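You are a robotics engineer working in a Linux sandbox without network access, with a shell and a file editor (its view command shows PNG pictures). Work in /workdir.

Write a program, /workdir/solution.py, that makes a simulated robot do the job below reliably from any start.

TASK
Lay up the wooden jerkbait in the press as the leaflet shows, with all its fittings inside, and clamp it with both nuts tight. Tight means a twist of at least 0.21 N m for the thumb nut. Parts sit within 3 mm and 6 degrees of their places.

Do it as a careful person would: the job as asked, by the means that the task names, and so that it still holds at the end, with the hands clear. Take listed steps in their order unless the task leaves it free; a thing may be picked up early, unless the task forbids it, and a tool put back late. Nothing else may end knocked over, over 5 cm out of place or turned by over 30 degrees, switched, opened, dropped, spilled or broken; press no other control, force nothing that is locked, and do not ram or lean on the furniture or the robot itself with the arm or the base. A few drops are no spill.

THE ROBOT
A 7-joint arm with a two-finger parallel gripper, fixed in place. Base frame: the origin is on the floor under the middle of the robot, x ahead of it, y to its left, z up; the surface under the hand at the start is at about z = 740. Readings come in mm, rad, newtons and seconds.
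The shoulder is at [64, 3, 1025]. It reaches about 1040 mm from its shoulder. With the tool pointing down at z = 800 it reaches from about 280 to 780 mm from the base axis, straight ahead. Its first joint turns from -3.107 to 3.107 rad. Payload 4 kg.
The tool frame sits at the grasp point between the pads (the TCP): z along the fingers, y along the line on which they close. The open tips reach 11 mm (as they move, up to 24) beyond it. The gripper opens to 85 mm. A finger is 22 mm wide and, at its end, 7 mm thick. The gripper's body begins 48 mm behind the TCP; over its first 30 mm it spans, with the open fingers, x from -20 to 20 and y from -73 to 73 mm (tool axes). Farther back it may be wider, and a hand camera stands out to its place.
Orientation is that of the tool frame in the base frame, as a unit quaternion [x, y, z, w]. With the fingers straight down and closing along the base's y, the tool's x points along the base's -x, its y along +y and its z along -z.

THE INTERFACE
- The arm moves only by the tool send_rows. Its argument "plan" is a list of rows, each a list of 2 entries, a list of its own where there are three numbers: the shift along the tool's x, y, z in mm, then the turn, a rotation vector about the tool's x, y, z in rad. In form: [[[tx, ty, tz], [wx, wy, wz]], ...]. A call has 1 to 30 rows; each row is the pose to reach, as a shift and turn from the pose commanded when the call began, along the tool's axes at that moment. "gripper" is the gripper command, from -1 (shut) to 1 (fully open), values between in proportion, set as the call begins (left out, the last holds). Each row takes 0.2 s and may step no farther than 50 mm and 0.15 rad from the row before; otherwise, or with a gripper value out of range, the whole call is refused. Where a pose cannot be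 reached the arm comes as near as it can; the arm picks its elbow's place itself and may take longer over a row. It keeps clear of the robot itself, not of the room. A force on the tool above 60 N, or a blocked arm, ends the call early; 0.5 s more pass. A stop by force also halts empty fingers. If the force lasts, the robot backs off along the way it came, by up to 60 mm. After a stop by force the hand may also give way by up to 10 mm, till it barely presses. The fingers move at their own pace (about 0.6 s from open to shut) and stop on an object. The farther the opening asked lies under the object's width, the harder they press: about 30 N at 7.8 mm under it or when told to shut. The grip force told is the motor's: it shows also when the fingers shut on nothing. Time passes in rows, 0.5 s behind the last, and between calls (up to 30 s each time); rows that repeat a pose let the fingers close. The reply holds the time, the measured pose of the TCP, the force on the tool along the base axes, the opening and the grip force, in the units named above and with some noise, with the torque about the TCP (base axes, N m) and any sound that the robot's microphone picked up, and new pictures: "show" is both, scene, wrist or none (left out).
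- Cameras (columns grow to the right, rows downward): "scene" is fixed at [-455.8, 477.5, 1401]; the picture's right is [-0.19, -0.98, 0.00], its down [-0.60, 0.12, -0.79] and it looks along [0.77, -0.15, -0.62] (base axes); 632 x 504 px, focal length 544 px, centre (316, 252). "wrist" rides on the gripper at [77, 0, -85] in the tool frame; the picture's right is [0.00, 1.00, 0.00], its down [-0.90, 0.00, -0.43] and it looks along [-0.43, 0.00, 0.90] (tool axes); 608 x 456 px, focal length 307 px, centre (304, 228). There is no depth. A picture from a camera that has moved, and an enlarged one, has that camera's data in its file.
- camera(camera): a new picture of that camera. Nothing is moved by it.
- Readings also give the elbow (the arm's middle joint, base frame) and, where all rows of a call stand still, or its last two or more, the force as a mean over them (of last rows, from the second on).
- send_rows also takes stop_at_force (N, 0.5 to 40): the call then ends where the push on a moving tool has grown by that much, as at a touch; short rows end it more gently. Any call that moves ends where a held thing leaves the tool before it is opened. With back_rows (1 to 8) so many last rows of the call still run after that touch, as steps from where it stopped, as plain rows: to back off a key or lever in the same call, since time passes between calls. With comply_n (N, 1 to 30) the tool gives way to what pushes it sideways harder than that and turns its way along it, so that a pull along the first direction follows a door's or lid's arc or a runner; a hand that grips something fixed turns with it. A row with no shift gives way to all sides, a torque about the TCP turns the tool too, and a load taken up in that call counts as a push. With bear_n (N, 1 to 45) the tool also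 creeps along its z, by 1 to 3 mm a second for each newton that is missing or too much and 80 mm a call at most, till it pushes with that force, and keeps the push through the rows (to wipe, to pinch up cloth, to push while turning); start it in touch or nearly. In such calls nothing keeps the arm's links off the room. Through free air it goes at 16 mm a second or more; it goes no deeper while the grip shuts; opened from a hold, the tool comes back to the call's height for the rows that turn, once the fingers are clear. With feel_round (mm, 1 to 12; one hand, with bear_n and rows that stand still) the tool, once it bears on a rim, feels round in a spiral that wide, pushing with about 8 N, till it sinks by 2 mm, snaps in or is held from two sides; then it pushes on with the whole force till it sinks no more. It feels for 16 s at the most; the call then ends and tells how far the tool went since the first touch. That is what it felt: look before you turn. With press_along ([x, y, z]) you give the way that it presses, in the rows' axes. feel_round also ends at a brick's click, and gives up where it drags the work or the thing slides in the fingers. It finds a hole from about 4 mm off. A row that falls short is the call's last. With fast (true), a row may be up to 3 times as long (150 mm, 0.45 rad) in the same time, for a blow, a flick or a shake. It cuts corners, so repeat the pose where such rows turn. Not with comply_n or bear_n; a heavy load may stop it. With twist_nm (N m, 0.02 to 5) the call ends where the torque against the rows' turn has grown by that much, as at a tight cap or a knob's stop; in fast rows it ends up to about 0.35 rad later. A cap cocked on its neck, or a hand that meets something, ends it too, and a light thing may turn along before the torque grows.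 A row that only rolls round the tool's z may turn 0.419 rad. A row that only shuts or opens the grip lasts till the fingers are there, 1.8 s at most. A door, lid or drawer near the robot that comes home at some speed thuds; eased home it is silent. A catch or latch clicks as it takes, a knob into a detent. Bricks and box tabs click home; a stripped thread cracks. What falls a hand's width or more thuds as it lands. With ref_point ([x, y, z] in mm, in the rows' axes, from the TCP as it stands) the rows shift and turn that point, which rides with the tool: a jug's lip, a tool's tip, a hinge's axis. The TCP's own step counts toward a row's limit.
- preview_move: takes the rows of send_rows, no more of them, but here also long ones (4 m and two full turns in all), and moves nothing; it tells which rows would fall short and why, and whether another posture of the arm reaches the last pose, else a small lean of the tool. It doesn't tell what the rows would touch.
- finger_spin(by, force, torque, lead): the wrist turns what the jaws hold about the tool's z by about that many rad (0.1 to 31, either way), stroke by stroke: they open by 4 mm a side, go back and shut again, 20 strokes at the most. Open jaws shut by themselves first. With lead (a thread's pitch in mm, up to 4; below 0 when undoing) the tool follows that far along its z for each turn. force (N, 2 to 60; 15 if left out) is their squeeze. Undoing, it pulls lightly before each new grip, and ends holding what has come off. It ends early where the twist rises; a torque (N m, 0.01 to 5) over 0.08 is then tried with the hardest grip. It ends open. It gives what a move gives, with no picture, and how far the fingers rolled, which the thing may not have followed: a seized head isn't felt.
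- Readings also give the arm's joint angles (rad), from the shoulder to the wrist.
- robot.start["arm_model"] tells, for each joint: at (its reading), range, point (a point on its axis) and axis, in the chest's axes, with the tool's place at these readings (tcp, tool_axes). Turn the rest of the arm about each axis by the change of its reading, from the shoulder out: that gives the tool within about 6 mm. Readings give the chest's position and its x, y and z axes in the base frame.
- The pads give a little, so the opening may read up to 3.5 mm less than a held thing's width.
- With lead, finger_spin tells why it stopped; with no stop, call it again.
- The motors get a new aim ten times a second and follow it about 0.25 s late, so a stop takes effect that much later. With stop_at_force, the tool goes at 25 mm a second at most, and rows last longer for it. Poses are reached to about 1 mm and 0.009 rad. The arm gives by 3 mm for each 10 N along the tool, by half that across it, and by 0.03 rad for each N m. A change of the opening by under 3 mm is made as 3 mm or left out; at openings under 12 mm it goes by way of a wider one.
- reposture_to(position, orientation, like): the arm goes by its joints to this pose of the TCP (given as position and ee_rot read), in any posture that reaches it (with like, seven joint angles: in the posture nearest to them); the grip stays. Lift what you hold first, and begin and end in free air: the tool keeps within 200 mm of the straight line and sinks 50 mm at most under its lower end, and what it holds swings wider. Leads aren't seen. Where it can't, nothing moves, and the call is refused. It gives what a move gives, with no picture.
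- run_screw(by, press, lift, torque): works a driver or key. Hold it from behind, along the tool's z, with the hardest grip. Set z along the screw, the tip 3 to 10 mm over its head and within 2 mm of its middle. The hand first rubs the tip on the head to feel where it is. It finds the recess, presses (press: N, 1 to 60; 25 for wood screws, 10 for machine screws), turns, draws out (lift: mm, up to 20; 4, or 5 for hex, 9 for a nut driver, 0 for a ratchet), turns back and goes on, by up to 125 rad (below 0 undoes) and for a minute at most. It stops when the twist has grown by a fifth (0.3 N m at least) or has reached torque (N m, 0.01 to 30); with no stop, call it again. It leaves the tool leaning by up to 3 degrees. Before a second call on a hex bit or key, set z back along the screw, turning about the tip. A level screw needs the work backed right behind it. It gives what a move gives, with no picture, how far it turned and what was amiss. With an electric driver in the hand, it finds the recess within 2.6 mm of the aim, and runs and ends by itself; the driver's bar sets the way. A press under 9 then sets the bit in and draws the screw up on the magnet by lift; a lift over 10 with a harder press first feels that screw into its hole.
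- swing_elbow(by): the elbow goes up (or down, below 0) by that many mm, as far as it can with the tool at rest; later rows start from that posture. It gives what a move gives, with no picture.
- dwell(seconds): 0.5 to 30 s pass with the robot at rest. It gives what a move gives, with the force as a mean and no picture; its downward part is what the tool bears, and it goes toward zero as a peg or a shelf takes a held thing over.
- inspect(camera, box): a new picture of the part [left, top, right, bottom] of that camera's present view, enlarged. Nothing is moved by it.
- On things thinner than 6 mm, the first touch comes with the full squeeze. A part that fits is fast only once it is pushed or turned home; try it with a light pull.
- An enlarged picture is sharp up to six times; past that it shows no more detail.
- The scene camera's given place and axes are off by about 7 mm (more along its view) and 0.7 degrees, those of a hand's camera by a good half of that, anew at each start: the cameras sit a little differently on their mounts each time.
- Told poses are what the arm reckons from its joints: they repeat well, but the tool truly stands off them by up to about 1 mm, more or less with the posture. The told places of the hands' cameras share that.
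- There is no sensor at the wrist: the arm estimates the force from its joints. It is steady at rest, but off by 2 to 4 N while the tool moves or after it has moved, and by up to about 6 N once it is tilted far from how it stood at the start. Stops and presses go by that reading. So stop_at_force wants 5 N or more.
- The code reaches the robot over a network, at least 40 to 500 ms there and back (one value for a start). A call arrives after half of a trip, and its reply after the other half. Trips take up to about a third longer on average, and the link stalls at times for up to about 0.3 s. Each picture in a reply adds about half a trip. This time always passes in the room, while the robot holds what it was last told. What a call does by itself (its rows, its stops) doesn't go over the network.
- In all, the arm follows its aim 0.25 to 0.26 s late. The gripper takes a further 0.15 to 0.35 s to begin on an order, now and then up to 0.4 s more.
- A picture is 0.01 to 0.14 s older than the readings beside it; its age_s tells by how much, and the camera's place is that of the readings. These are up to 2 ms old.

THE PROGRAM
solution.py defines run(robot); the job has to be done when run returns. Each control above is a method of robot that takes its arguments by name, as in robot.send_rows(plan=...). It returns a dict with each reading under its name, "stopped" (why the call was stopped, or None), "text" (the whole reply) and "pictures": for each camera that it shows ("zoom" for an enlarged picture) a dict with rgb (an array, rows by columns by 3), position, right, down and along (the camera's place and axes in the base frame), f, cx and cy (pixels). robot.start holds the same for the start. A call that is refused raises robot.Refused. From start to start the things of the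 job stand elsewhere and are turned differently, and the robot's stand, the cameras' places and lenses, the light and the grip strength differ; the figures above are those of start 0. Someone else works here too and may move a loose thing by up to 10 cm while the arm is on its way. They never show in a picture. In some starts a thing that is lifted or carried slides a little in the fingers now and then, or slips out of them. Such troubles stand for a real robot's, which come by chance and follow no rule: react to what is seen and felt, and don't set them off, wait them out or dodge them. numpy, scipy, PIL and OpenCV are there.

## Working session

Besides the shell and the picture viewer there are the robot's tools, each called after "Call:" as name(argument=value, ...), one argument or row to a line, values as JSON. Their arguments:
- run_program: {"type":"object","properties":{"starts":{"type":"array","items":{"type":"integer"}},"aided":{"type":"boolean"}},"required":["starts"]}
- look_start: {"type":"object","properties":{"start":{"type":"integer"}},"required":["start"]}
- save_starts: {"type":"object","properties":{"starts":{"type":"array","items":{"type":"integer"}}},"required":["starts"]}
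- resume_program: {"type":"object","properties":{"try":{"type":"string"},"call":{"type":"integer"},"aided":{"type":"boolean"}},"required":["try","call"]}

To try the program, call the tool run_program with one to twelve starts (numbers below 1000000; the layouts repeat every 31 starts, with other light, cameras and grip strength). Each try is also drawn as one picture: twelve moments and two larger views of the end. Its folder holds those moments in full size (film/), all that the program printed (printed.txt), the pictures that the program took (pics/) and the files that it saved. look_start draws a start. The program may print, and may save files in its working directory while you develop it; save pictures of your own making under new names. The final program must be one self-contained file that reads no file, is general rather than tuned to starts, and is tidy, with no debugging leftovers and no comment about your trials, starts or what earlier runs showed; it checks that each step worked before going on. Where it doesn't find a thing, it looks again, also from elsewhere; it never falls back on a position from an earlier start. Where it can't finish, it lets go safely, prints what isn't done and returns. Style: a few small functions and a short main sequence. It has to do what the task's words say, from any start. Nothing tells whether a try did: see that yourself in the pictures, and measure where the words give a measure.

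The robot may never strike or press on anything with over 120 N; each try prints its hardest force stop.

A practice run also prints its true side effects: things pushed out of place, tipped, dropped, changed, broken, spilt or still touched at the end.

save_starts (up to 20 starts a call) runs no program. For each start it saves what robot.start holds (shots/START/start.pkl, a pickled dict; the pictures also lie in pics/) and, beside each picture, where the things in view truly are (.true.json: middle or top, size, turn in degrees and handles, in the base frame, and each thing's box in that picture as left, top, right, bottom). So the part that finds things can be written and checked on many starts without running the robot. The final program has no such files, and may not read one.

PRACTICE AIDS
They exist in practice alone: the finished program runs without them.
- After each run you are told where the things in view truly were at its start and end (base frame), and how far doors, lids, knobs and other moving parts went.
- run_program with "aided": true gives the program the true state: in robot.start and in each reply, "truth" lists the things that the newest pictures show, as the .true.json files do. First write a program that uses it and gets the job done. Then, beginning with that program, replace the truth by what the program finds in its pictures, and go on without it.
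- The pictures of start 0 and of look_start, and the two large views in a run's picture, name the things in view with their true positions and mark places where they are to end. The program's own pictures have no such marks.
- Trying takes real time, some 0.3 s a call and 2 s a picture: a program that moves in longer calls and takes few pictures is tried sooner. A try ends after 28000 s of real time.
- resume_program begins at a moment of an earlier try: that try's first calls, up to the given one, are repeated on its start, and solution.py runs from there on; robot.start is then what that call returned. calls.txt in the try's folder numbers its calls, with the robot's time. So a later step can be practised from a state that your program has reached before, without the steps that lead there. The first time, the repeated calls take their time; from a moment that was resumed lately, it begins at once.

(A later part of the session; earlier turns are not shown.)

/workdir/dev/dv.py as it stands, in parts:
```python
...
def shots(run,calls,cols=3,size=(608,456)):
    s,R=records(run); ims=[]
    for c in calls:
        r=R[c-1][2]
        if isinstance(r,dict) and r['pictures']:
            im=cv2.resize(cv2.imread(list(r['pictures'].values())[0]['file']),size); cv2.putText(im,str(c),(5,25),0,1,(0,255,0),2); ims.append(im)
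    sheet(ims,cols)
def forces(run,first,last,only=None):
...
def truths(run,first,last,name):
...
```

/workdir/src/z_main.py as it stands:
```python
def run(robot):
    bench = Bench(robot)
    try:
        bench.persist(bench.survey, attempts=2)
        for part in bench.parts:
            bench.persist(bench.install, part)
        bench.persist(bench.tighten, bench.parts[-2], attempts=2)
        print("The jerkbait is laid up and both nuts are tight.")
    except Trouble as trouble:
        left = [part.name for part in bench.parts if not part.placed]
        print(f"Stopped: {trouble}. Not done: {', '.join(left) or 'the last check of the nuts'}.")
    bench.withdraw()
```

```bash
cd /workdir && sed -n '1,/pick medium/p;/ tail dowel/,$p' runs/025_start81/log.txt | cut -c1-150 | head -70
```

```text
[1] pick wire harness [  1.21 582.01 773.1    0.28  -0.21   0.35] grasp [ 1.21 -2.37 23.59] 0.41 [ 0.96  0.09 -0.2   1.97  0.03  0.67 -0.02]
[6]   confirm wire harness 0.55 shift [ 0.22 -0.28  0.54] at [270.21 544.63 750.06] tilt 0.0
[9]   feel None short 0.21 [-0.9, 1.0, -0.6]
[10]   confirm wire harness 0.6 shift [-0.01  0.2   0.15] at [270.2  544.82 750.2 ] tilt 0.0
[12]   feel stop short 12.89 [-1.1, 0.3, -0.1]
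[12] TROUBLE I get no hold of the wire harness
[14] pick wire harness [  1.21 582.11 773.79   0.28  -0.21   0.36] grasp [ 1.21 -2.37 23.59] 0.41 [ 0.69  0.66 -0.61  1.83  0.55  0.41 -0.09]
[19]   confirm wire harness 0.55 shift [-0.13  0.24  0.28] at [270.07 545.07 750.48] tilt 0.0
[22]   feel None short 0.05 [-0.1, 2.7, -0.5]
[23]   confirm wire harness 0.57 shift [-0.01  0.08 -0.14] at [270.06 545.14 750.34] tilt 0.0
[25]   feel stop short 15.56 [-0.1, 2.2, 0.0]
[25] TROUBLE I get no hold of the wire harness
[28] pick wire harness [  1.22 627.55 774.07   0.28   0.11  -0.39] grasp [-45.21  -0.    23.71] 0.4 [ 1.2   0.32 -0.05  1.56  0.02  1.26 -0.01]
[33]   confirm wire harness 0.69 shift [-0.02 -0.3   0.01] at [270.04 544.84 750.35] tilt 0.0
[36]   feel None short 0.12 [-0.7, 0.2, -0.6]
[37]   confirm wire harness 0.69 shift [-0.01  0.02  0.  ] at [270.03 544.86 750.35] tilt 0.0
[39]   feel None short 1.97 [-1.0, -3.2, 4.7]
[40]   width 1.9 31.8
[42] place wire harness [  0.7  467.31 799.98  -1.28  -0.39  -0.12]
[46]   host grooved half 0.81 0.77 shift [-0.34  0.22  0.29] at [380.82 324.51 772.72] tilt 0.0
[47]   in hand 0.15 0.5 moved [-1.34 -0.05 -0.48] [10.53 -0.08  5.23]
[50]   in hand 0.15 0.45 moved [-0.22  0.   -0.08] [10.56  0.    3.48]
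[50]   host grooved half 0.8 0.38 shift [ 0.01 -0.02  0.04] at [380.83 324.49 772.75] tilt 0.0
[52]   feel None short -0.43 [-0.7, 1.2, 0.1]
[58]   host grooved half 0.84 0.82 shift [ 0.42 -0.27  0.22] at [381.25 324.22 772.97] tilt 0.0
[58]   confirm wire harness 0.63 shift [ 0.47 -0.36 -3.28] at [381.55 323.96 770.6 ] tilt 0.0
[58] CHECK wire harness 0.67 [-0.39  0.05 -0.37]
[58] pick medium weight [  0.33 611.3  784.55  -0.85   0.    -0.01] grasp [ 0.    0.   24.05] 0.0 [ 1.15  0.34  0.2   2.18 -0.04  0.33 -0.15]
[208] find tail dowel [602.23 100.74 760.79]
[223] found tail dowel 0.54 [572.68 -18.2  754.48] 0.87
[223] pick tail dowel [ -0.02 520.06 772.53   0.78  -0.33   0.33] grasp [-7.31  0.11 19.3 ] 0.4 [ 0.51  0.01  0.33  2.05 -0.01  0.66  0.01]
[228]   confirm tail dowel 0.83 shift [0.09 1.13 3.48] at [572.77 -17.06 757.96] tilt 0.854
[231]   feel None short 0.0 [1.0, 1.1, 0.7]
[232]   confirm tail dowel 0.78 shift [-0.03  0.06  0.13] at [572.74 -17.   758.09] tilt 0.855
[234]   feel None short 4.38 [0.8, 1.9, 5.4]
[235]   width 8.0 38.6
[237] place tail dowel [  0.87 428.32 804.81   0.1    0.05  -0.5 ]
[241]   host grooved half 0.74 0.71 shift [-0.2  -0.1   0.89] at [381.22 324.45 772.97] tilt 0.0
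[242]   in hand 0.07 0.5 moved [-7.95 -0.01  0.46] [  0.15 -49.87  -0.01]
[245]   in hand 0.15 0.61 moved [-0.83 -0.   -0.19] [  0.2  -82.69  -0.07]
[245]   host grooved half 0.74 0.57 shift [-0.01 -0.01  0.02] at [381.21 324.43 772.99] tilt 0.0
[247]   feel stop short 1.54 [-0.6, 1.1, 0.7]
[250] pick tail dowel [  0.87 457.88 806.17  -1.19   0.     0.  ] grasp [ 0.    0.   24.02] 0.0 [ 0.81  0.32 -0.06  1.56  0.02  1.26 -0.02]
[255]   confirm tail dowel 0.26 shift [ 0.43 -0.55 -4.32] at [354.84 350.12 777.83] tilt 0.216
[255] TROUBLE the tail dowel is not where I expected it
[256] find tail dowel [354.4  350.67 782.15]
[271] found tail dowel 0.52 [291.24 383.96 766.27] 0.19
[271] TROUBLE I can't get at the tail dowel
[272] find tail dowel [291.24 383.96 766.27]
[287] found tail dowel 0.49 [471.99 265.18 768.17] 0.4
[287] TROUBLE I can't get at the tail dowel
[288] find tail dowel [471.99 265.18 768.17]
[343] found tail dowel 0.45 [ 89.57 590.4  758.38] 0.13
[343] TROUBLE I can't get at the tail dowel
[344] find tail dowel [ 89.57 590.4  758.38]
[359] found tail dowel 0.52 [ 90.7  590.16 764.1 ] 0.08
[359] TROUBLE I can't get at the tail dowel
[360] find tail dowel [ 90.7  590.16 764.1 ]
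[375] found tail dowel 0.47 [158.53 646.   758.5 ] 1.27
[375] pick tail dowel [  1.43 640.07 777.47  -0.63  -0.39  -0.54] grasp [-13.23  -0.09  21.34] 0.6 [ 1.23  0.12 -0.32  1.94  0.07  0.67 -0.06]
[380]   confirm tail dowel 0.46 shift [-1.25 -1.2   2.27] at [157.28 644.8  760.78] tilt 1.468
[384]   feel None short -0.28 [-1.2, -0.1, 0.2]
[385]   confirm tail dowel 0.44 shift [-0.3   0.02 -0.39] at [156.98 644.82 760.39] tilt 1.524
[385] TROUBLE the tail dowel is not where I expected it
[388] find tail dowel [157.28 644.8  760.78]
[403] found tail dowel 0.48 [163.14 594.47 757.66] 1.41
[403] pick tail dowel [  1.42 590.44 778.03  -0.64  -0.37  -0.49] grasp [-17.58   0.07  19.07] 0.8 [ 1.4   0.25 -0.03  1.77  0.02  0.71 -0.01]
[408]   confirm tail dowel 0.37 shift [-0.3  -0.23  2.33] at [162.84 594.23 759.98] tilt 1.297
[408] TROUBLE the tail dowel is not where I expected it
[409] find tail dowel [163.14 594.47 757.66]
```

```bash
cd /workdir/dev && python3 -c "
from dv import *
shots('025_start81',[232,242,245,253,255,259],3)
truths('025_start81',230,256,'dowel'); forces('025_start81',233,250)
"
```

```text
230 [('beech dow', [418.0, 286.0, 774.0], 48.0, 0), ('beech dow', [572.0, -17.0, 758.0], -82.0, 49)]
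234 [('beech dow', [418.0, 286.0, 774.0], 48.0, 0), ('beech dow', [572.0, -17.0, 757.0], -82.0, 49)]
235 [('beech dow', [418.0, 286.0, 774.0], 48.0, 0), ('beech dow', [565.0, -22.0, 763.0], -61.0, 71)]
236 [('beech dow', [418.0, 286.0, 774.0], 48.0, 0), ('beech dow', [565.0, -24.0, 774.0], -61.0, 71)]
237 [('beech dow', [418.0, 286.0, 774.0], 48.0, 0), ('beech dow', [584.0, -7.0, 833.0], -63.0, 71)]
238 [('beech dow', [418.0, 286.0, 774.0], 48.0, 0), ('beech dow', [362.0, 252.0, 846.0], -73.0, 22)]
240 [('beech dow', [418.0, 286.0, 774.0], 48.0, 0), ('beech dow', [261.0, 337.0, 846.0], -73.0, 22)]
242 [('beech dow', [418.0, 286.0, 774.0], 48.0, 0), ('beech dow', [262.0, 337.0, 846.0], -73.0, 22)]
243 [('beech dow', [418.0, 286.0, 774.0], 48.0, 0), ('beech dow', [340.0, 335.0, 808.0], -74.0, 19)]
244 [('beech dow', [418.0, 286.0, 774.0], 48.0, 0), ('beech dow', [340.0, 335.0, 791.0], -74.0, 19)]
246 [('beech dow', [418.0, 286.0, 774.0], 48.0, 0), ('beech dow', [353.0, 349.0, 786.0], -74.0, 15)]
247 [('beech dow', [418.0, 286.0, 774.0], 48.0, 0), ('beech dow', [353.0, 349.0, 782.0], -74.0, 15)]
248 [('beech dow', [418.0, 286.0, 774.0], 48.0, 0), ('beech dow', [346.0, 337.0, 776.0], -32.0, 89)]
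233 [583.9  -6.5 797.5] h 0.76 w 13.6 F [1.0, 1.1, 0.6] M [-0.03, -0.04, -0.03] 
234 [580.  -10.6 781.6] h 0.77 w 13.6 F [0.8, 1.9, 5.4] M [-0.07, 0.13, 0.04] 
235 [578.9  -8.9 781.4] h 0.77 w 8.0 F [-1.7, 3.7, 5.9] M [0.16, 0.09, -0.03] 
236 [578.8 -11.3 792.5] h 0.77 w 8.0 F [0.2, 1.0, -2.0] M [-0.22, -0.07, -0.14] 
237 [597.7   6.3 851.9] h 0.74 w 7.7 F [0.0, 1.0, -0.4] M [-0.12, -0.17, 0.15] 
238 [361.1 250.3 872.9] h 0.28 w 7.7 F [-0.4, 1.7, -0.8] M [-0.3, -0.01, -0.02] 
240 [260.4 335.9 872.5] h -0.06 w 7.7 F [0.6, -0.1, -0.3] M [-0.09, 0.03, 0.11] 
243 [338.6 332.2 834.6] h 0.10 w 7.7 F [-0.8, 0.4, -0.2] M [-0.15, -0.35, -0.07] 
244 [338.1 332.1 817.5] h 0.10 w 7.7 F [-0.5, 2.5, -0.4] M [-0.41, -0.14, -0.14] 
246 [350.1 344.7 812.6] h 0.10 w 7.7 F [-0.5, 1.1, -1.3] M [-0.15, -0.1, -0.02] 
247 [350.2 344.6 808.6] h 0.10 w 7.7 F [-0.6, 1.1, 0.7] M [-0.19, -0.06, -0.11] stopped in row 7: the force on the tool changed by as much as was asked; the commanded pose now lies on the ro
248 [351.  344.4 808.6] h 0.10 w 12.5 F [-0.4, 1.8, -0.5] M [-0.13, 0.0, -0.08] 
249 [341.9 324.3 883.4] h 0.12 w 12.5 F [-1.5, 1.2, -0.8] M [-0.18, -0.11, -0.24] 
250 [ 341.9  324.6 1020.4] h 0.00 w 12.5 F [0.5, 0.3, -1.1] M [0.0, 0.12, -0.09] 
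```

View /workdir/dev/t1.png

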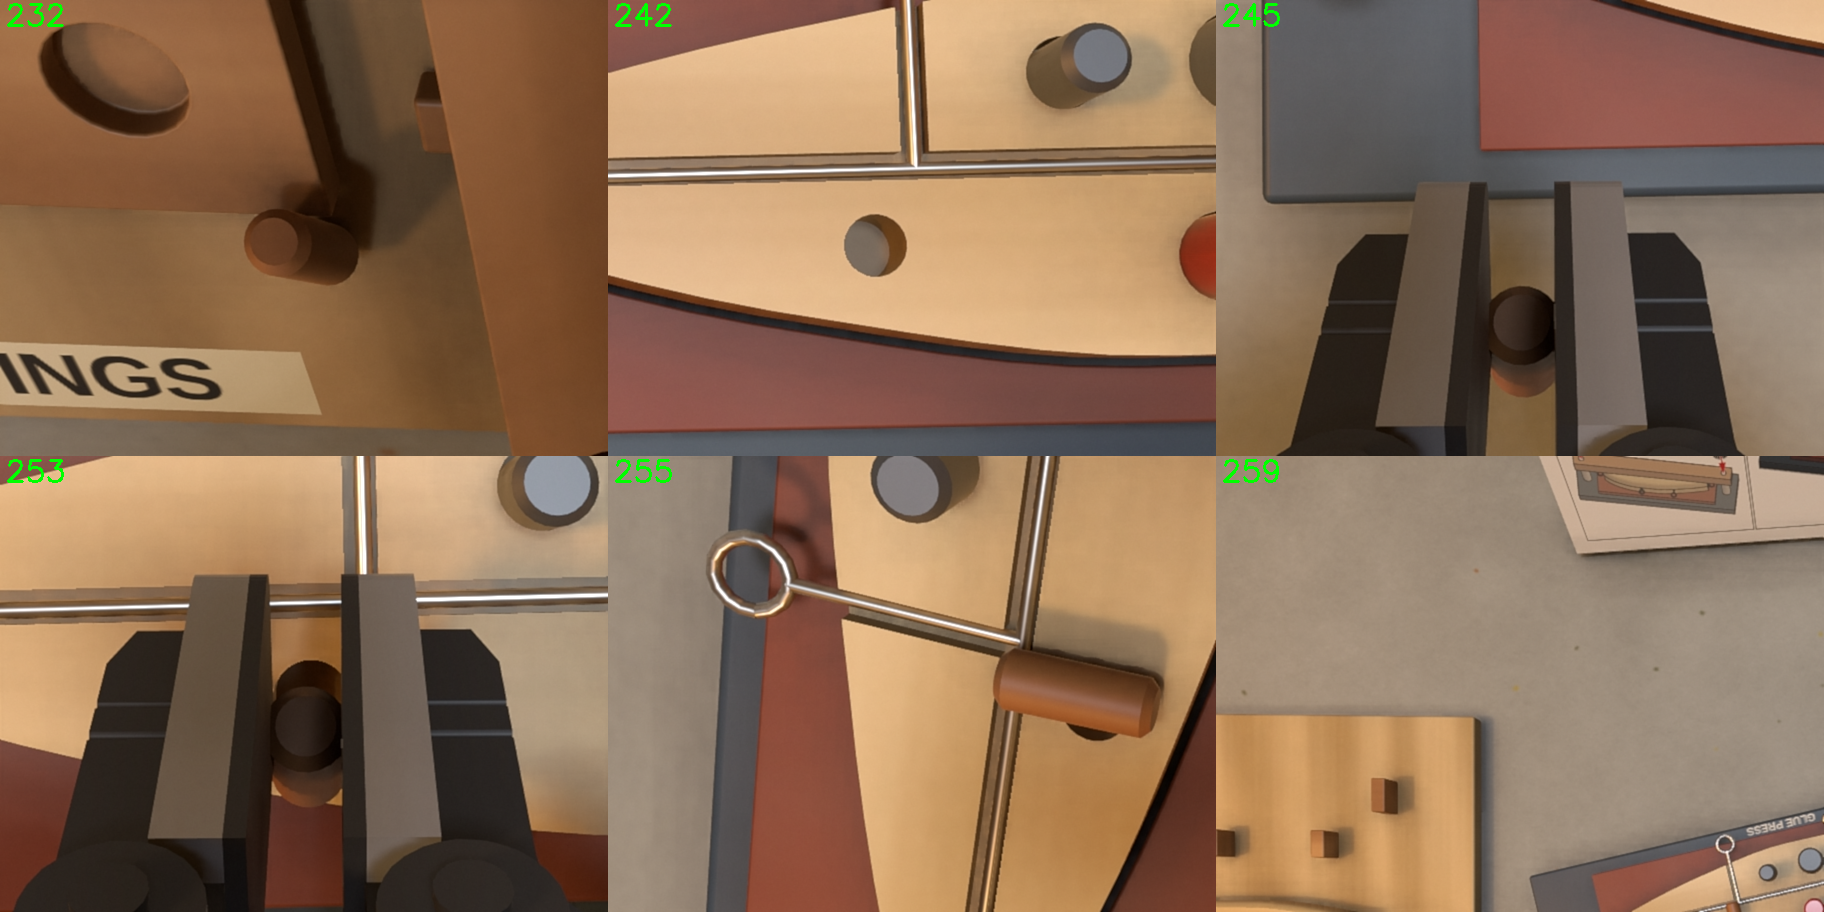

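```bash
cd /workdir && ls && wc -l src/*.py && cat dev/build.sh && cat src/a_base.py
```

```text
__pycache__
dev
pics
runs
shots
solution.py
src
src_old2
src_old3
start0
   95 src/a_base.py
   99 src/b_shapes.py
  209 src/c_vision.py
  187 src/d_arm.py
  291 src/e_parts.py
  458 src/f_job.py
   12 src/z_main.py
 1351 total
#!/bin/bash
# build.sh [main file] : development build with recorder
cd /workdir; cat src/[a-y]_*.py ${1:-src/z_main.py} dev/recorder.py > solution.py; python3 -m py_compile solution.py
"""Lay up the wooden jerkbait in its press and clamp it with both thumb nuts.

Every part is found by fitting a model of its edges to pictures from the wrist
camera. Poses are 4 x 4 matrices; lengths are in mm, angles in rad.
"""
import contextlib
import itertools

import cv2
import numpy as np
from numpy.linalg import inv, norm
from scipy import fft
from scipy.interpolate import PchipInterpolator
from scipy.spatial.transform import Rotation

TABLE = 740.0
FACE = TABLE + 32       # the height of the lure's joint in the press
SHOULDER = np.array([60.0, 0.0, 1025.0])
UP = np.array([0.0, 0.0, 1.0])


class Trouble(Exception):
    """A step did not work out."""


# ---------------------------------------------------------------- geometry

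def pose(shift=(0, 0, 0), turn=(0, 0, 0)):
    T = np.eye(4)
    T[:3, :3] = cv2.Rodrigues(np.array(turn, float))[0]
    T[:3, 3] = shift
    return T


def at(x=0.0, y=0.0, z=0.0, yaw=0.0):
    return pose((x, y, z), (0, 0, yaw))


def pitched(angle):
    return pose(turn=(0, angle, 0))


def rolled(angle):
    return pose(turn=(angle, 0, 0))


def turn_of(T):
    return Rotation.from_matrix(T[:3, :3]).as_rotvec()


def apply(T, points):
    return np.asarray(points, float) @ T[:3, :3].T + T[:3, 3]


def unit(v):
    return v / np.maximum(norm(v, axis=-1, keepdims=True), 1e-9)


def wrap(angle):
    return (angle + np.pi) % (2 * np.pi) - np.pi


def azimuth(p):
    return np.arctan2(p[1] - SHOULDER[1], p[0] - SHOULDER[0])


def radius(p):
    return norm(p[:2] - SHOULDER[:2])


def tilt(T):
    return np.arccos(np.clip(abs(T[2, 2]), 0, 1))


def resemblance(A, B):
    """2 if two tool poses put the finger tips in much the same places, 3 if they also lean alike, else 0."""
    alike = norm(apply(A - B, (0, 0, 20))) < 9 and abs(A[:3, 1] @ B[:3, 1]) > 0.92
    return alike * (2 + (A[:3, 2] @ B[:3, 2] > 0.98))


DOWN = rolled(np.pi)


def to_polar(T):
    """A tool pose as azimuth, radius, height, heading against the azimuth, and lean."""
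    q = Rotation.from_matrix((T @ DOWN)[:3, :3]).as_quat()
    heading, p = 2 * np.arctan2(q[2], q[3]), T[:3, 3]
    lean = turn_of(at(yaw=-azimuth(p)) @ T @ DOWN @ at(yaw=-heading) @ at(yaw=azimuth(p)))
    return np.array([azimuth(p), radius(p), p[2], wrap(heading - azimuth(p)), lean[0], lean[1]])


def from_polar(az, r, z, heading=0.0, lean_x=0.0, lean_y=0.0):
    return at(*SHOULDER[:2], 0, az) @ pose((r, 0, z), (lean_x, lean_y, 0)) @ at(yaw=heading) @ DOWN
```

```bash
cd /workdir && cat src/f_job.py
```

```text
# ---------------------------------------------------------------- the job

CARRY = TABLE + 140     # the height of the TCP on the way
LEAD = 1.25             # of the studs' thread
TWIST = 0.3             # N m on the nuts
STALLS = 5              # the twist is read with noise: it has to be felt so many times running


class Bench:
    """The arm and all that it knows about the table."""

    def __init__(self, robot):
        self.arm = Arm(robot)
        self.press, self.parts = bill_of_parts()
        self.leaflet = np.empty((0, 3))
        self.held = self.grasp = self.taken_at = None
        self.clear_spot = None      # where the first half has lain
        eye = robot.start["pictures"]["scene"]
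        self.middle = eye["position"] + eye["along"] * (TABLE - eye["position"][2]) / eye["along"][2]

    # ------------------------------------------------------------ moving and looking

    def travel(self, goal):
        """Up, across over everything on the table, and down."""
        start = self.arm.aim
        far = norm(goal[:3, 3] - start[:3, 3]) > 170 or norm(turn_of(inv(goal) @ start)) > 0.3
        self.arm.move(*[at(z=CARRY - T[2, 3]) @ T for T in (start, goal) if far and T[2, 3] < CARRY], goal)

    def past_load(self, view):
        """Blank out of a view what the hand holds."""
        if self.held and not isinstance(self.held, Harness):
            points = self.held.points
            view.hide(apply(self.arm.tool @ inv(self.grasp), points + 1.5 * unit(points - points.mean(0))))
        return view

    def watch(self, points, zoom=1.5):
        centre = points.mean(0)
        return self.arm.look(self.arm.box_round(np.vstack([centre + (points - centre) * zoom, centre - 18, centre + 18])))

    def watch_from_two_sides(self, tool, points, zoom=1.5):
        """Two pictures of these points, from either side of the way in to the tool pose."""
        stands = [within_reach(above(tool, x, y)) for x, y in [(-15, 65), (-15, -65), (-75, 0), (0, 35), (0, -35)]]
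        obstacles = self.obstacles([self.held])
        stands = [T for T in stands if clearance(T, 85, obstacles) > 12] + [above(tool)]
        pair = max(itertools.combinations_with_replacement(stands, 2), key=lambda pair: norm(pair[0] - pair[1]))
        views = []
        for T in sorted(pair, key=lambda T: norm(T - self.arm.aim)):
            self.travel(T)
            views.append(self.past_load(self.watch(points, zoom)))
        return views

    def look_down_on(self, spots):
        """Sharp pictures of the table from above each (azimuth, radius)."""
        views = []
        for az, r in spots:
            self.travel(from_polar(az, np.clip(r - 90, 400, 610), TABLE + 275) @ pitched(0.5 if r > 640 else 0.42))
            views += [self.past_load(view) for view in self.arm.look_in_tiles()]
        return views

    def sweep(self, shift=0.0):
        az = azimuth(self.middle) + shift
        return self.look_down_on([(az + turn, r) for turn, r in
                                  [(0.87, 660), (0.44, 620), (0, 580), (-0.38, 600), (-0.77, 580)]])

    def look_round(self, centre, spread):
        az, r = azimuth(centre), radius(centre)
        return self.look_down_on([(az - spread / r, r + spread), (az + spread / r, r + spread), (az, r - spread)])

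    # ------------------------------------------------------------ finding

    def search(self, parts, views, centre, reach, effort=1):
        """Look for the parts in these views; returns all sightings."""
        areas = {cell: Area(views, centre, reach + 100 * (cell > 1), cell) for cell in {part.cell for part in parts}}
        found = [entry for part in parts for entry in sightings(part, areas[part.cell], self.vacant, effort)]
        self.assign(found)
        return found

    def assign(self, found, lenience=0.0):
        """Give each part its best sighting at a place that no other part has."""
        for score, T, part in sorted(found, key=lambda entry: -entry[0]):
            if part.pose is None and score > part.least - lenience and self.vacant(part, T):
                part.pose = T
                log("found", part.name, round(score, 2), T[:3, 3], round(tilt(T), 2))

    def vacant(self, part, T):
        """Whether the part could be at this pose, given where the other things are."""
        if part is self.press:
            return True
        if apply(T, part.points)[:, 2].min() < TABLE - 4:
            return False
        if part.symmetric and self.press.pose is not None:
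            x, y, z = apply(inv(self.press.pose) @ T, part.points.mean(0))
            if abs(x) < 115 and abs(y) < 36 and z < -9:
                return False
        rivals = [other for other in self.parts if other.pose is not None and other.symmetric == part.symmetric
                  and (other.symmetric or not other.placed)]
        return all(norm(other.pose[:3, 3] - T[:3, 3]) > (other.width + part.width) / 2.5 for other in rivals)

    def find(self, part):
        """Look for a part from above where it was, then farther round, then all over the table."""
        near = self.middle if part.last_seen is None else part.last_seen
        found = []
        log("find", part.name, near)
        for look, centre, reach in [(lambda: self.look_round(near, 50), near, 200),
                                    (lambda: self.look_round(near, 130), near, 330),
                                    (lambda: self.sweep(0.15), self.middle, 520)]:
            found += self.search([part], look(), centre, reach, effort=3)
            if part.pose is not None:
                return
        self.assign(found, lenience=part.least - 0.3)
        if part.pose is None:
            raise Trouble(f"I can't find the {part.name}")

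    def survey(self):
        """Find the press, the leaflet and the parts; the small ones lie between the bar and the press."""
        self.arm.unwind()
        self.travel(from_polar(azimuth(self.middle), 440, TABLE + 260))
        self.arm.calibrate()
        views = self.sweep()
        self.search([self.press] + [part for part in self.parts if not part.symmetric], views, self.middle, 520)
        bar = next(part for part in self.parts if isinstance(part, Bar))
        for part in (self.press, bar):
            if part.pose is None:
                self.find(part)
        self.find_leaflet(views)
        fittings = bar.pose[:3, 3] + 110 * unit(self.press.pose[:3, 3] - bar.pose[:3, 3])
        small = [part for part in self.parts if part.symmetric]
        for part in small:
            part.lose(fittings)
        self.search(small, views[8:] + self.look_round(fittings, 60), fittings, 280)

    def find_leaflet(self, views):
        """The leaflet stands behind the press, and the hand has to stay off it."""
        az, r = azimuth(self.press.pose[:3, 3]), radius(self.press.pose[:3, 3])
        area = Area(views, from_polar(az, r + 200, 0)[:3, 3], 330, 2.0)
        guesses = area.candidates(LEAFLET_FOOT, at(z=TABLE), az - np.pi / 2 + np.arange(-0.7, 0.7, 0.015), 6)
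        fits = [fit(views, LEAFLET_EDGES, T, (15, 10, 1, 0.001, 0.001, 0.05), 10) for T in guesses]
        score, T = max(((support(views, LEAFLET_EDGES, T, 0.5), T) for T in fits), key=lambda pair: pair[0])
        log("leaflet", round(score, 2), T[:3, 3])
        if score > Part.least:
            self.leaflet = apply(T, LEAFLET_SHEET)

    def confirm(self, part, views, edges):
        """Correct where a part is thought to be, or give its place up if the views don't show it there."""
        score, T = refine(part, views, part.pose, edges)
        log("  confirm", part.name, round(score, 2), "shift", T[:3, 3] - part.pose[:3, 3], "at", T[:3, 3], "tilt", round(tilt(T), 3))
        if score < part.least or support(views[-1:], edges, T) < 0.4 * score:
            part.doubt()
            raise Trouble(f"the {part.name} is not where I expected it")
        part.pose = T

    def locate(self, host, views, edges):
        """Measure the press, with all that is in it, by these edges of the press or the grooved half."""
        score, T = refine(host, views, host.pose, edges, slack=(8, 8, 0.5, 0.01, 0.01, 0.1))
        log("  host", host.name, round(score, 2), round(support(views[-1:], edges, T), 2), "shift", T[:3, 3] - host.pose[:3, 3], "at", T[:3, 3], "tilt", round(tilt(T), 3))
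        seen = score > host.least and abs(T[2, 3] - FACE) < 5
        if seen:
            self.shift_press(T @ inv(host.pose))
        return seen

    def shift_press(self, change):
        for part in [self.press] + [part for part in self.parts if part.placed]:
            part.pose = change @ part.pose

    def find_press_again(self):
        """With the lure in it the press looks the same from both ends; it has turned the shorter way."""
        press, before = self.press, self.press.pose
        press.lose(before[:3, 3])
        try:
            self.find(press)
            change = press.pose @ inv(before)
        finally:
            press.pose = before
        if change[0, 0] < 0 and self.parts[0].placed:
            change = change @ before @ at(yaw=np.pi) @ inv(before)
        self.shift_press(change)

    # ------------------------------------------------------------ planning

    def obstacles(self, but):
        return np.vstack([self.leaflet] + [apply(part.pose, part.points) for part in [self.press] + self.parts
                                           if part.pose is not None and part not in but])

    def best_seat(self, part, grasp):
        """Of the ways in which the part may go in, the easiest with this grasp, and its awkwardness."""
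        obstacles = self.obstacles([part, part.host]) if isinstance(part, Peg) else self.leaflet
        return min(((awkwardness(part.tool_at(seat, grasp), part.width + 5, obstacles), seat) for seat in part.seats()),
                   key=lambda pair: pair[0])

    def choose_grasp(self, part):
        """The easiest grasp, counting how it will do at the press; a fallen part may be set aside first."""
        obstacles, at_press, best = self.obstacles([part, isinstance(part, Harness) and part.host]), {}, (np.inf, None)
        detour = 11 if part.symmetric and tilt(part.pose) > 0.25 else np.inf
        for T in part.equal_poses():
            for grasp in part.grasps(T):
                tool = T @ grasp
                cost = awkwardness(tool, part.opening(grasp), obstacles) + part.handicap(grasp)
                cost += sum(resemblance(tool, bad) for bad in part.bad_grasps)
                if cost < best[0]:
                    kind = (grasp[2] if part.symmetric else grasp).round(2).tobytes()
                    if kind not in at_press:
                        at_press[kind] = min(self.best_seat(part, part.squeezed(grasp))[0], detour)
                    best = min(best, (cost + at_press[kind], (T, grasp)), key=lambda option: option[0])
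        if best[0] == np.inf:
            part.doubt()
            raise Trouble(f"I can't get at the {part.name}")
        part.pose, grasp = best[1]
        return grasp

    # ------------------------------------------------------------ picking and placing

    def pick(self, part):
        arm = self.arm
        arm.keep_posture()
        grasp = self.choose_grasp(part)
        log("pick", part.name, to_polar(part.pose @ grasp), "grasp", grasp[:3, 3], round(tilt(grasp), 2), np.array(arm.reply["joint angles"]))
        arm.grip(part.opening(grasp) if part.symmetric else 85)
        views = self.watch_from_two_sides(part.pose @ grasp, apply(part.pose, part.points))
        self.confirm(part, views, part.edges)
        grasp = self.choose_grasp(part)
        body = apply(inv(grasp), part.points)
        close = at(z=body[abs(body[:, 0]) < 25, 2].min() - tip_depth(part.width) - 8)
        arm.grip(part.opening(grasp))
        self.travel(above(part.pose @ grasp))
        tool = part.pose @ grasp
        if arm.feel_to(tool @ close, 12, 10) < 3:
            self.confirm(part, views + [self.watch(apply(part.pose, part.points))], part.edges)
            tool = part.pose @ grasp
            arm.move(tool @ close)
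            arm.feel_to(tool, 8, 3)
        self.grasp, self.taken_at = part.squeezed(inv(part.pose) @ arm.tool), arm.aim
        if not (part.between_pads(self.grasp) and self.take(part)):
            part.bad_grasps.append(tool)
            raise Trouble(f"I get no hold of the {part.name}")
        if self.clear_spot is None:
            self.clear_spot = apply(part.pose, (0, 0, -17))
        arm.move(above(tool), step=25)

    def take(self, part):
        """Shut the fingers and lift a little; True if the part comes along freely."""
        arm = self.arm
        self.grasp[:3, 3] -= self.grasp[:3, 1] * (self.grasp[:3, 3] @ self.grasp[:3, 1])
        arm.grip(0)
        log("  width", arm.width, arm.reply["finger_force"])
        if self.grips(part) and not arm.move(at(z=15) @ arm.aim, step=5, stop_at_force=15):
            self.held = part
        return self.held is part

    def grips(self, part):
        width = part.span(self.grasp)
        return max(width - 3.6, 0.3 * width) < self.arm.width < width + 1.5

    def check_load(self, *also):
        """See that the part is still in the hand, and how it sits there; returns the view."""
        part, arm = self.held, self.arm
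        if not self.grips(part):
            raise Trouble(f"the {part.name} has left the fingers")
        view = self.watch(np.vstack([apply(arm.tool @ inv(self.grasp), part.points), *also]))
        self.grasp = part.squeezed(regauge(part, view, arm.tool, self.grasp))
        return self.past_load(view)

    def line_up(self, part):
        """Carry the part to the press and look at its seat; returns the seat and the views."""
        for _ in range(3):
            cost, seat = self.best_seat(part, self.grasp)
            if cost == np.inf:
                raise Trouble(f"I can't reach the place of the {part.name} with this grasp")
            tool, target = part.tool_at(seat, self.grasp, part.entry), apply(part.host.pose @ seat, part.points)
            log("place", part.name, to_polar(tool))
            views = self.watch_from_two_sides(tool, target, 4 if part.symmetric else 1.5)
            if self.locate(part.host, views, part.landmarks):
                return seat, views
            self.find_press_again()
        raise Trouble(f"I can't make out the place of the {part.name}")

    def place(self, part):
        """Put the part in; where it meets a rim, look again and try a little to either side."""
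        arm = self.arm
        seat, views = self.line_up(part)
        self.check_load()
        arm.move(above(part.tool_at(seat, self.grasp, part.entry)), part.tool_at(seat, self.grasp, part.entry + 25))
        for nudge in (0, 0, 1.5, -1.5):
            arm.move(part.tool_at(seat, self.grasp, part.entry + 8), step=8)
            view = self.check_load(apply(part.host.pose @ seat, part.points))
            self.locate(part.host, views + [view], part.landmarks)
            aimed = seat @ at(*nudge * unit(np.cross(self.grasp[:3, 1], UP)))
            arm.move(part.tool_at(aimed, self.grasp, part.entry + 3))
            if arm.feel_to(part.tool_at(aimed, self.grasp), 10) < max(2.7, part.entry / 3):
                if isinstance(part, Nut):
                    self.start_on_thread(part)
                return self.let_go()
        raise Trouble(f"the {part.name} won't go in")

    def set_down(self, tool):
        arm = self.arm
        arm.move(at(z=25) @ arm.aim, step=10)
        self.travel(above(tool))
        arm.move(at(z=15) @ tool)
        arm.feel_to(tool, 8)
        self.let_go()

    def set_aside(self):
        """Lay the held part where there is room to take it anew."""
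        part, obstacles = self.held, self.obstacles([self.held])
        foot = np.r_[part.pose[:2, 3], apply(part.pose, part.points)[:, 2].min()]
        goals = [at(*self.clear_spot, yaw) @ at(*-foot) @ self.taken_at for yaw in turns(12)]
        self.set_down(min(goals, key=lambda T: awkwardness(T, 30, obstacles)))

    def let_go(self):
        part, arm = self.held, self.arm
        part.pose, self.held = arm.tool @ inv(self.grasp), None
        arm.grip(max(part.span(self.grasp) + 5, 13))
        arm.move(at(z=15) @ arm.aim, above(arm.aim), step=15)

    def check(self, part):
        """Look whether the part sits in its place."""
        seat = part.nearest_seat()
        middle = seat[:3, 3]
        tool = from_polar(azimuth(middle), radius(middle) - 10, middle[2] + 30) @ pitched(0.3 + 0.15 * (radius(middle) > 720))
        views = self.watch_from_two_sides(tool, apply(seat, part.points), 3 if part.symmetric else 1.2)
        self.locate(part.host, views, PLATE_EDGES if part.host is self.press else part.landmarks)
        part.pose = max(part.pose, part.nearest_seat(), key=lambda T: refine(part, views, T, part.showing)[0])
        self.confirm(part, views, part.showing)
        log("CHECK", part.name, round(part.offset(), 2), (inv(part.host.pose @ part.seat) @ part.pose)[:3, 3])
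        return part.sits()

    def coax(self, harness):
        """Stroke a wire that lies beside its grooves into them with the finger tips."""
        arm, seat = self.arm, harness.nearest_seat()
        turned = min((seat @ at(2, yaw=yaw) @ DOWN for yaw in (0, np.pi)), key=lambda T: abs(to_polar(T)[3]))
        tool = at(z=1.6 + tip_depth(13)) @ turned
        arm.grip(13)
        self.travel(above(tool))
        arm.move(at(z=8) @ tool)
        arm.feel_to(tool, 6)
        for x, y in [(0, 9), (0, -9), (0, 0), (-24, 0), (24, 0), (0, 0), (0, 9), (0, -9), (0, 0)]:
            arm.move(tool @ at(x, y), step=4, stop_at_force=12)
        arm.move(above(tool), step=15)

    # ------------------------------------------------------------ the nuts

    def stroke(self, nut, poses):
        """Turn the nut through these tool poses, following its thread; True if the twist soon stopped the wrist."""
        arm, start = self.arm, self.arm.tool
        room = max((inv(nut.host.pose @ nut.seat) @ nut.pose)[2, 3], 0)
        stopped = arm.follow([at(z=-min(LEAD * 0.14 * k / (2 * np.pi), room)) @ T for k, T in enumerate(poses)], twist_nm=TWIST)
        angle = -turn_of(arm.tool @ inv(start))[2]
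        nut.pose = at(z=-min(LEAD * angle / (2 * np.pi), room)) @ nut.pose
        log("  stroke", round(angle, 2), stopped, round(room, 1), arm.width, np.array(arm.reply["joint angles"][:3]))
        return stopped and angle < 0.8

    def start_on_thread(self, nut):
        grasp, obstacles = self.grasp, self.leaflet
        nut.pose = at(z=-1) @ self.arm.tool @ inv(grasp)
        poses = (at(*nut.pose[:3, 3], -a) @ at(*-nut.pose[:3, 3]) @ nut.pose @ grasp for a in np.arange(0, 1.3, 0.14))
        self.stroke(nut, list(itertools.takewhile(lambda T: reachable(T) and clearance(T, 40, obstacles) > 5, poses)) or [self.arm.aim])

    def tighten(self, nut):
        """Run the nut down, stroke by stroke, until it has stopped the wrist several times running."""
        arm = self.arm
        nut.pose = nut.host.pose @ nut.seat @ at(z=(inv(nut.host.pose @ nut.seat) @ nut.pose)[2, 3])

        def arc(pitch):
            centre = at(*nut.pose[:3, 3], azimuth(nut.pose[:3, 3]))
            grasp = nut.grasp(centre, nut.holds[0], DOWN @ pitched(pitch))
            return [T for T in (centre @ at(yaw=a) @ grasp for a in np.arange(1.26, -1.3, -0.14)) if reachable(T)]

        pitch = max((0, 0.15, 0.3, 0.42), key=lambda pitch: len(arc(pitch)) - 12 * pitch)
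        poses = arc(pitch)
        if len(poses) < 5:
            raise Trouble(f"I have no room to turn the {nut.name}")
        arm.keep_posture()
        arm.grip(nut.width + 10)
        self.travel(above(poses[len(poses) // 2]))
        if arm.feel_to(poses[len(poses) // 2], 8, 8) > 3:
            raise Trouble(f"the fingers don't get down beside the {nut.name}")
        stalls = 0
        for _ in range(25 + 400 // len(poses)):
            poses = arc(pitch)
            self.swing_to(poses, 0)
            arm.grip(0)
            if not self.grips(nut):
                raise Trouble(f"the {nut.name} is not on its stud")
            stalls = stalls + 1 if self.stroke(nut, poses) else 0
            arm.grip(nut.width + 10)
            if stalls == STALLS:
                self.swing_to(poses, len(poses) // 2)
                return arm.move(above(arm.aim), step=25)
        raise Trouble(f"the {nut.name} doesn't get tight")

    def swing_to(self, poses, goal):
        """Go along an arc of poses, from the nearest one to the one with this index."""
        here = int(np.argmin([norm(turn_of(inv(T) @ self.arm.aim)) for T in poses]))
        self.arm.follow([poses[k] for k in np.linspace(here, goal, abs(goal - here) + 1).round().astype(int)] + [poses[goal]])

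    # ------------------------------------------------------------ the steps of the leaflet

    def finish(self, part):
        """Do what is left to do for a part that is at its place; True if it then sits."""
        sits = self.check(part)
        if isinstance(part, Nut) and part.on_stud():
            self.tighten(part)
        elif isinstance(part, Harness) and not sits and part.offset() < 10:
            self.coax(part)
        else:
            return sits
        return self.check(part)

    def install(self, part):
        """Bring the part into its place and see that it is there."""
        if part.pose is None:
            self.find(part)
        for _ in range(3):
            part.placed = part.offset() < 15 and self.finish(part)
            if part.placed:
                return
            self.pick(part)
            if part.symmetric and self.best_seat(part, self.grasp)[0] == np.inf:
                self.set_aside()
            else:
                self.place(part)
        raise Trouble(f"the {part.name} does not sit in its place")

    def recover(self):
        """Lay what is still held back where it came from, open the hand and rise."""
        arm, part = self.arm, self.held
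        for again in (False, True):
            if self.held and self.grips(part):
                part.bad_grasps.append(self.taken_at)
                if again:
                    arm.unwind()
                with contextlib.suppress(Trouble):
                    self.set_down(self.taken_at)
        if self.held:
            self.held = None
            part.lose(arm.tool[:3, 3])
        with contextlib.suppress(Trouble):
            arm.grip(max(arm.width + 5, 14))
            if arm.aim[2, 3] < CARRY - 40:
                arm.move(at(z=15) @ arm.aim, above(arm.aim), step=15)
        arm.keep_posture()

    def persist(self, step, *arguments, attempts=12):
        """Do a step, starting it afresh after any trouble."""
        for attempt in range(attempts):
            try:
                return step(*arguments)
            except Trouble as trouble:
                log("TROUBLE", trouble)
                self.recover()
                if attempt == attempts - 1:
                    raise

    def withdraw(self):
        with contextlib.suppress(Trouble):
            self.travel(from_polar(azimuth(self.arm.aim[:3, 3]), 430, TABLE + 280))
```

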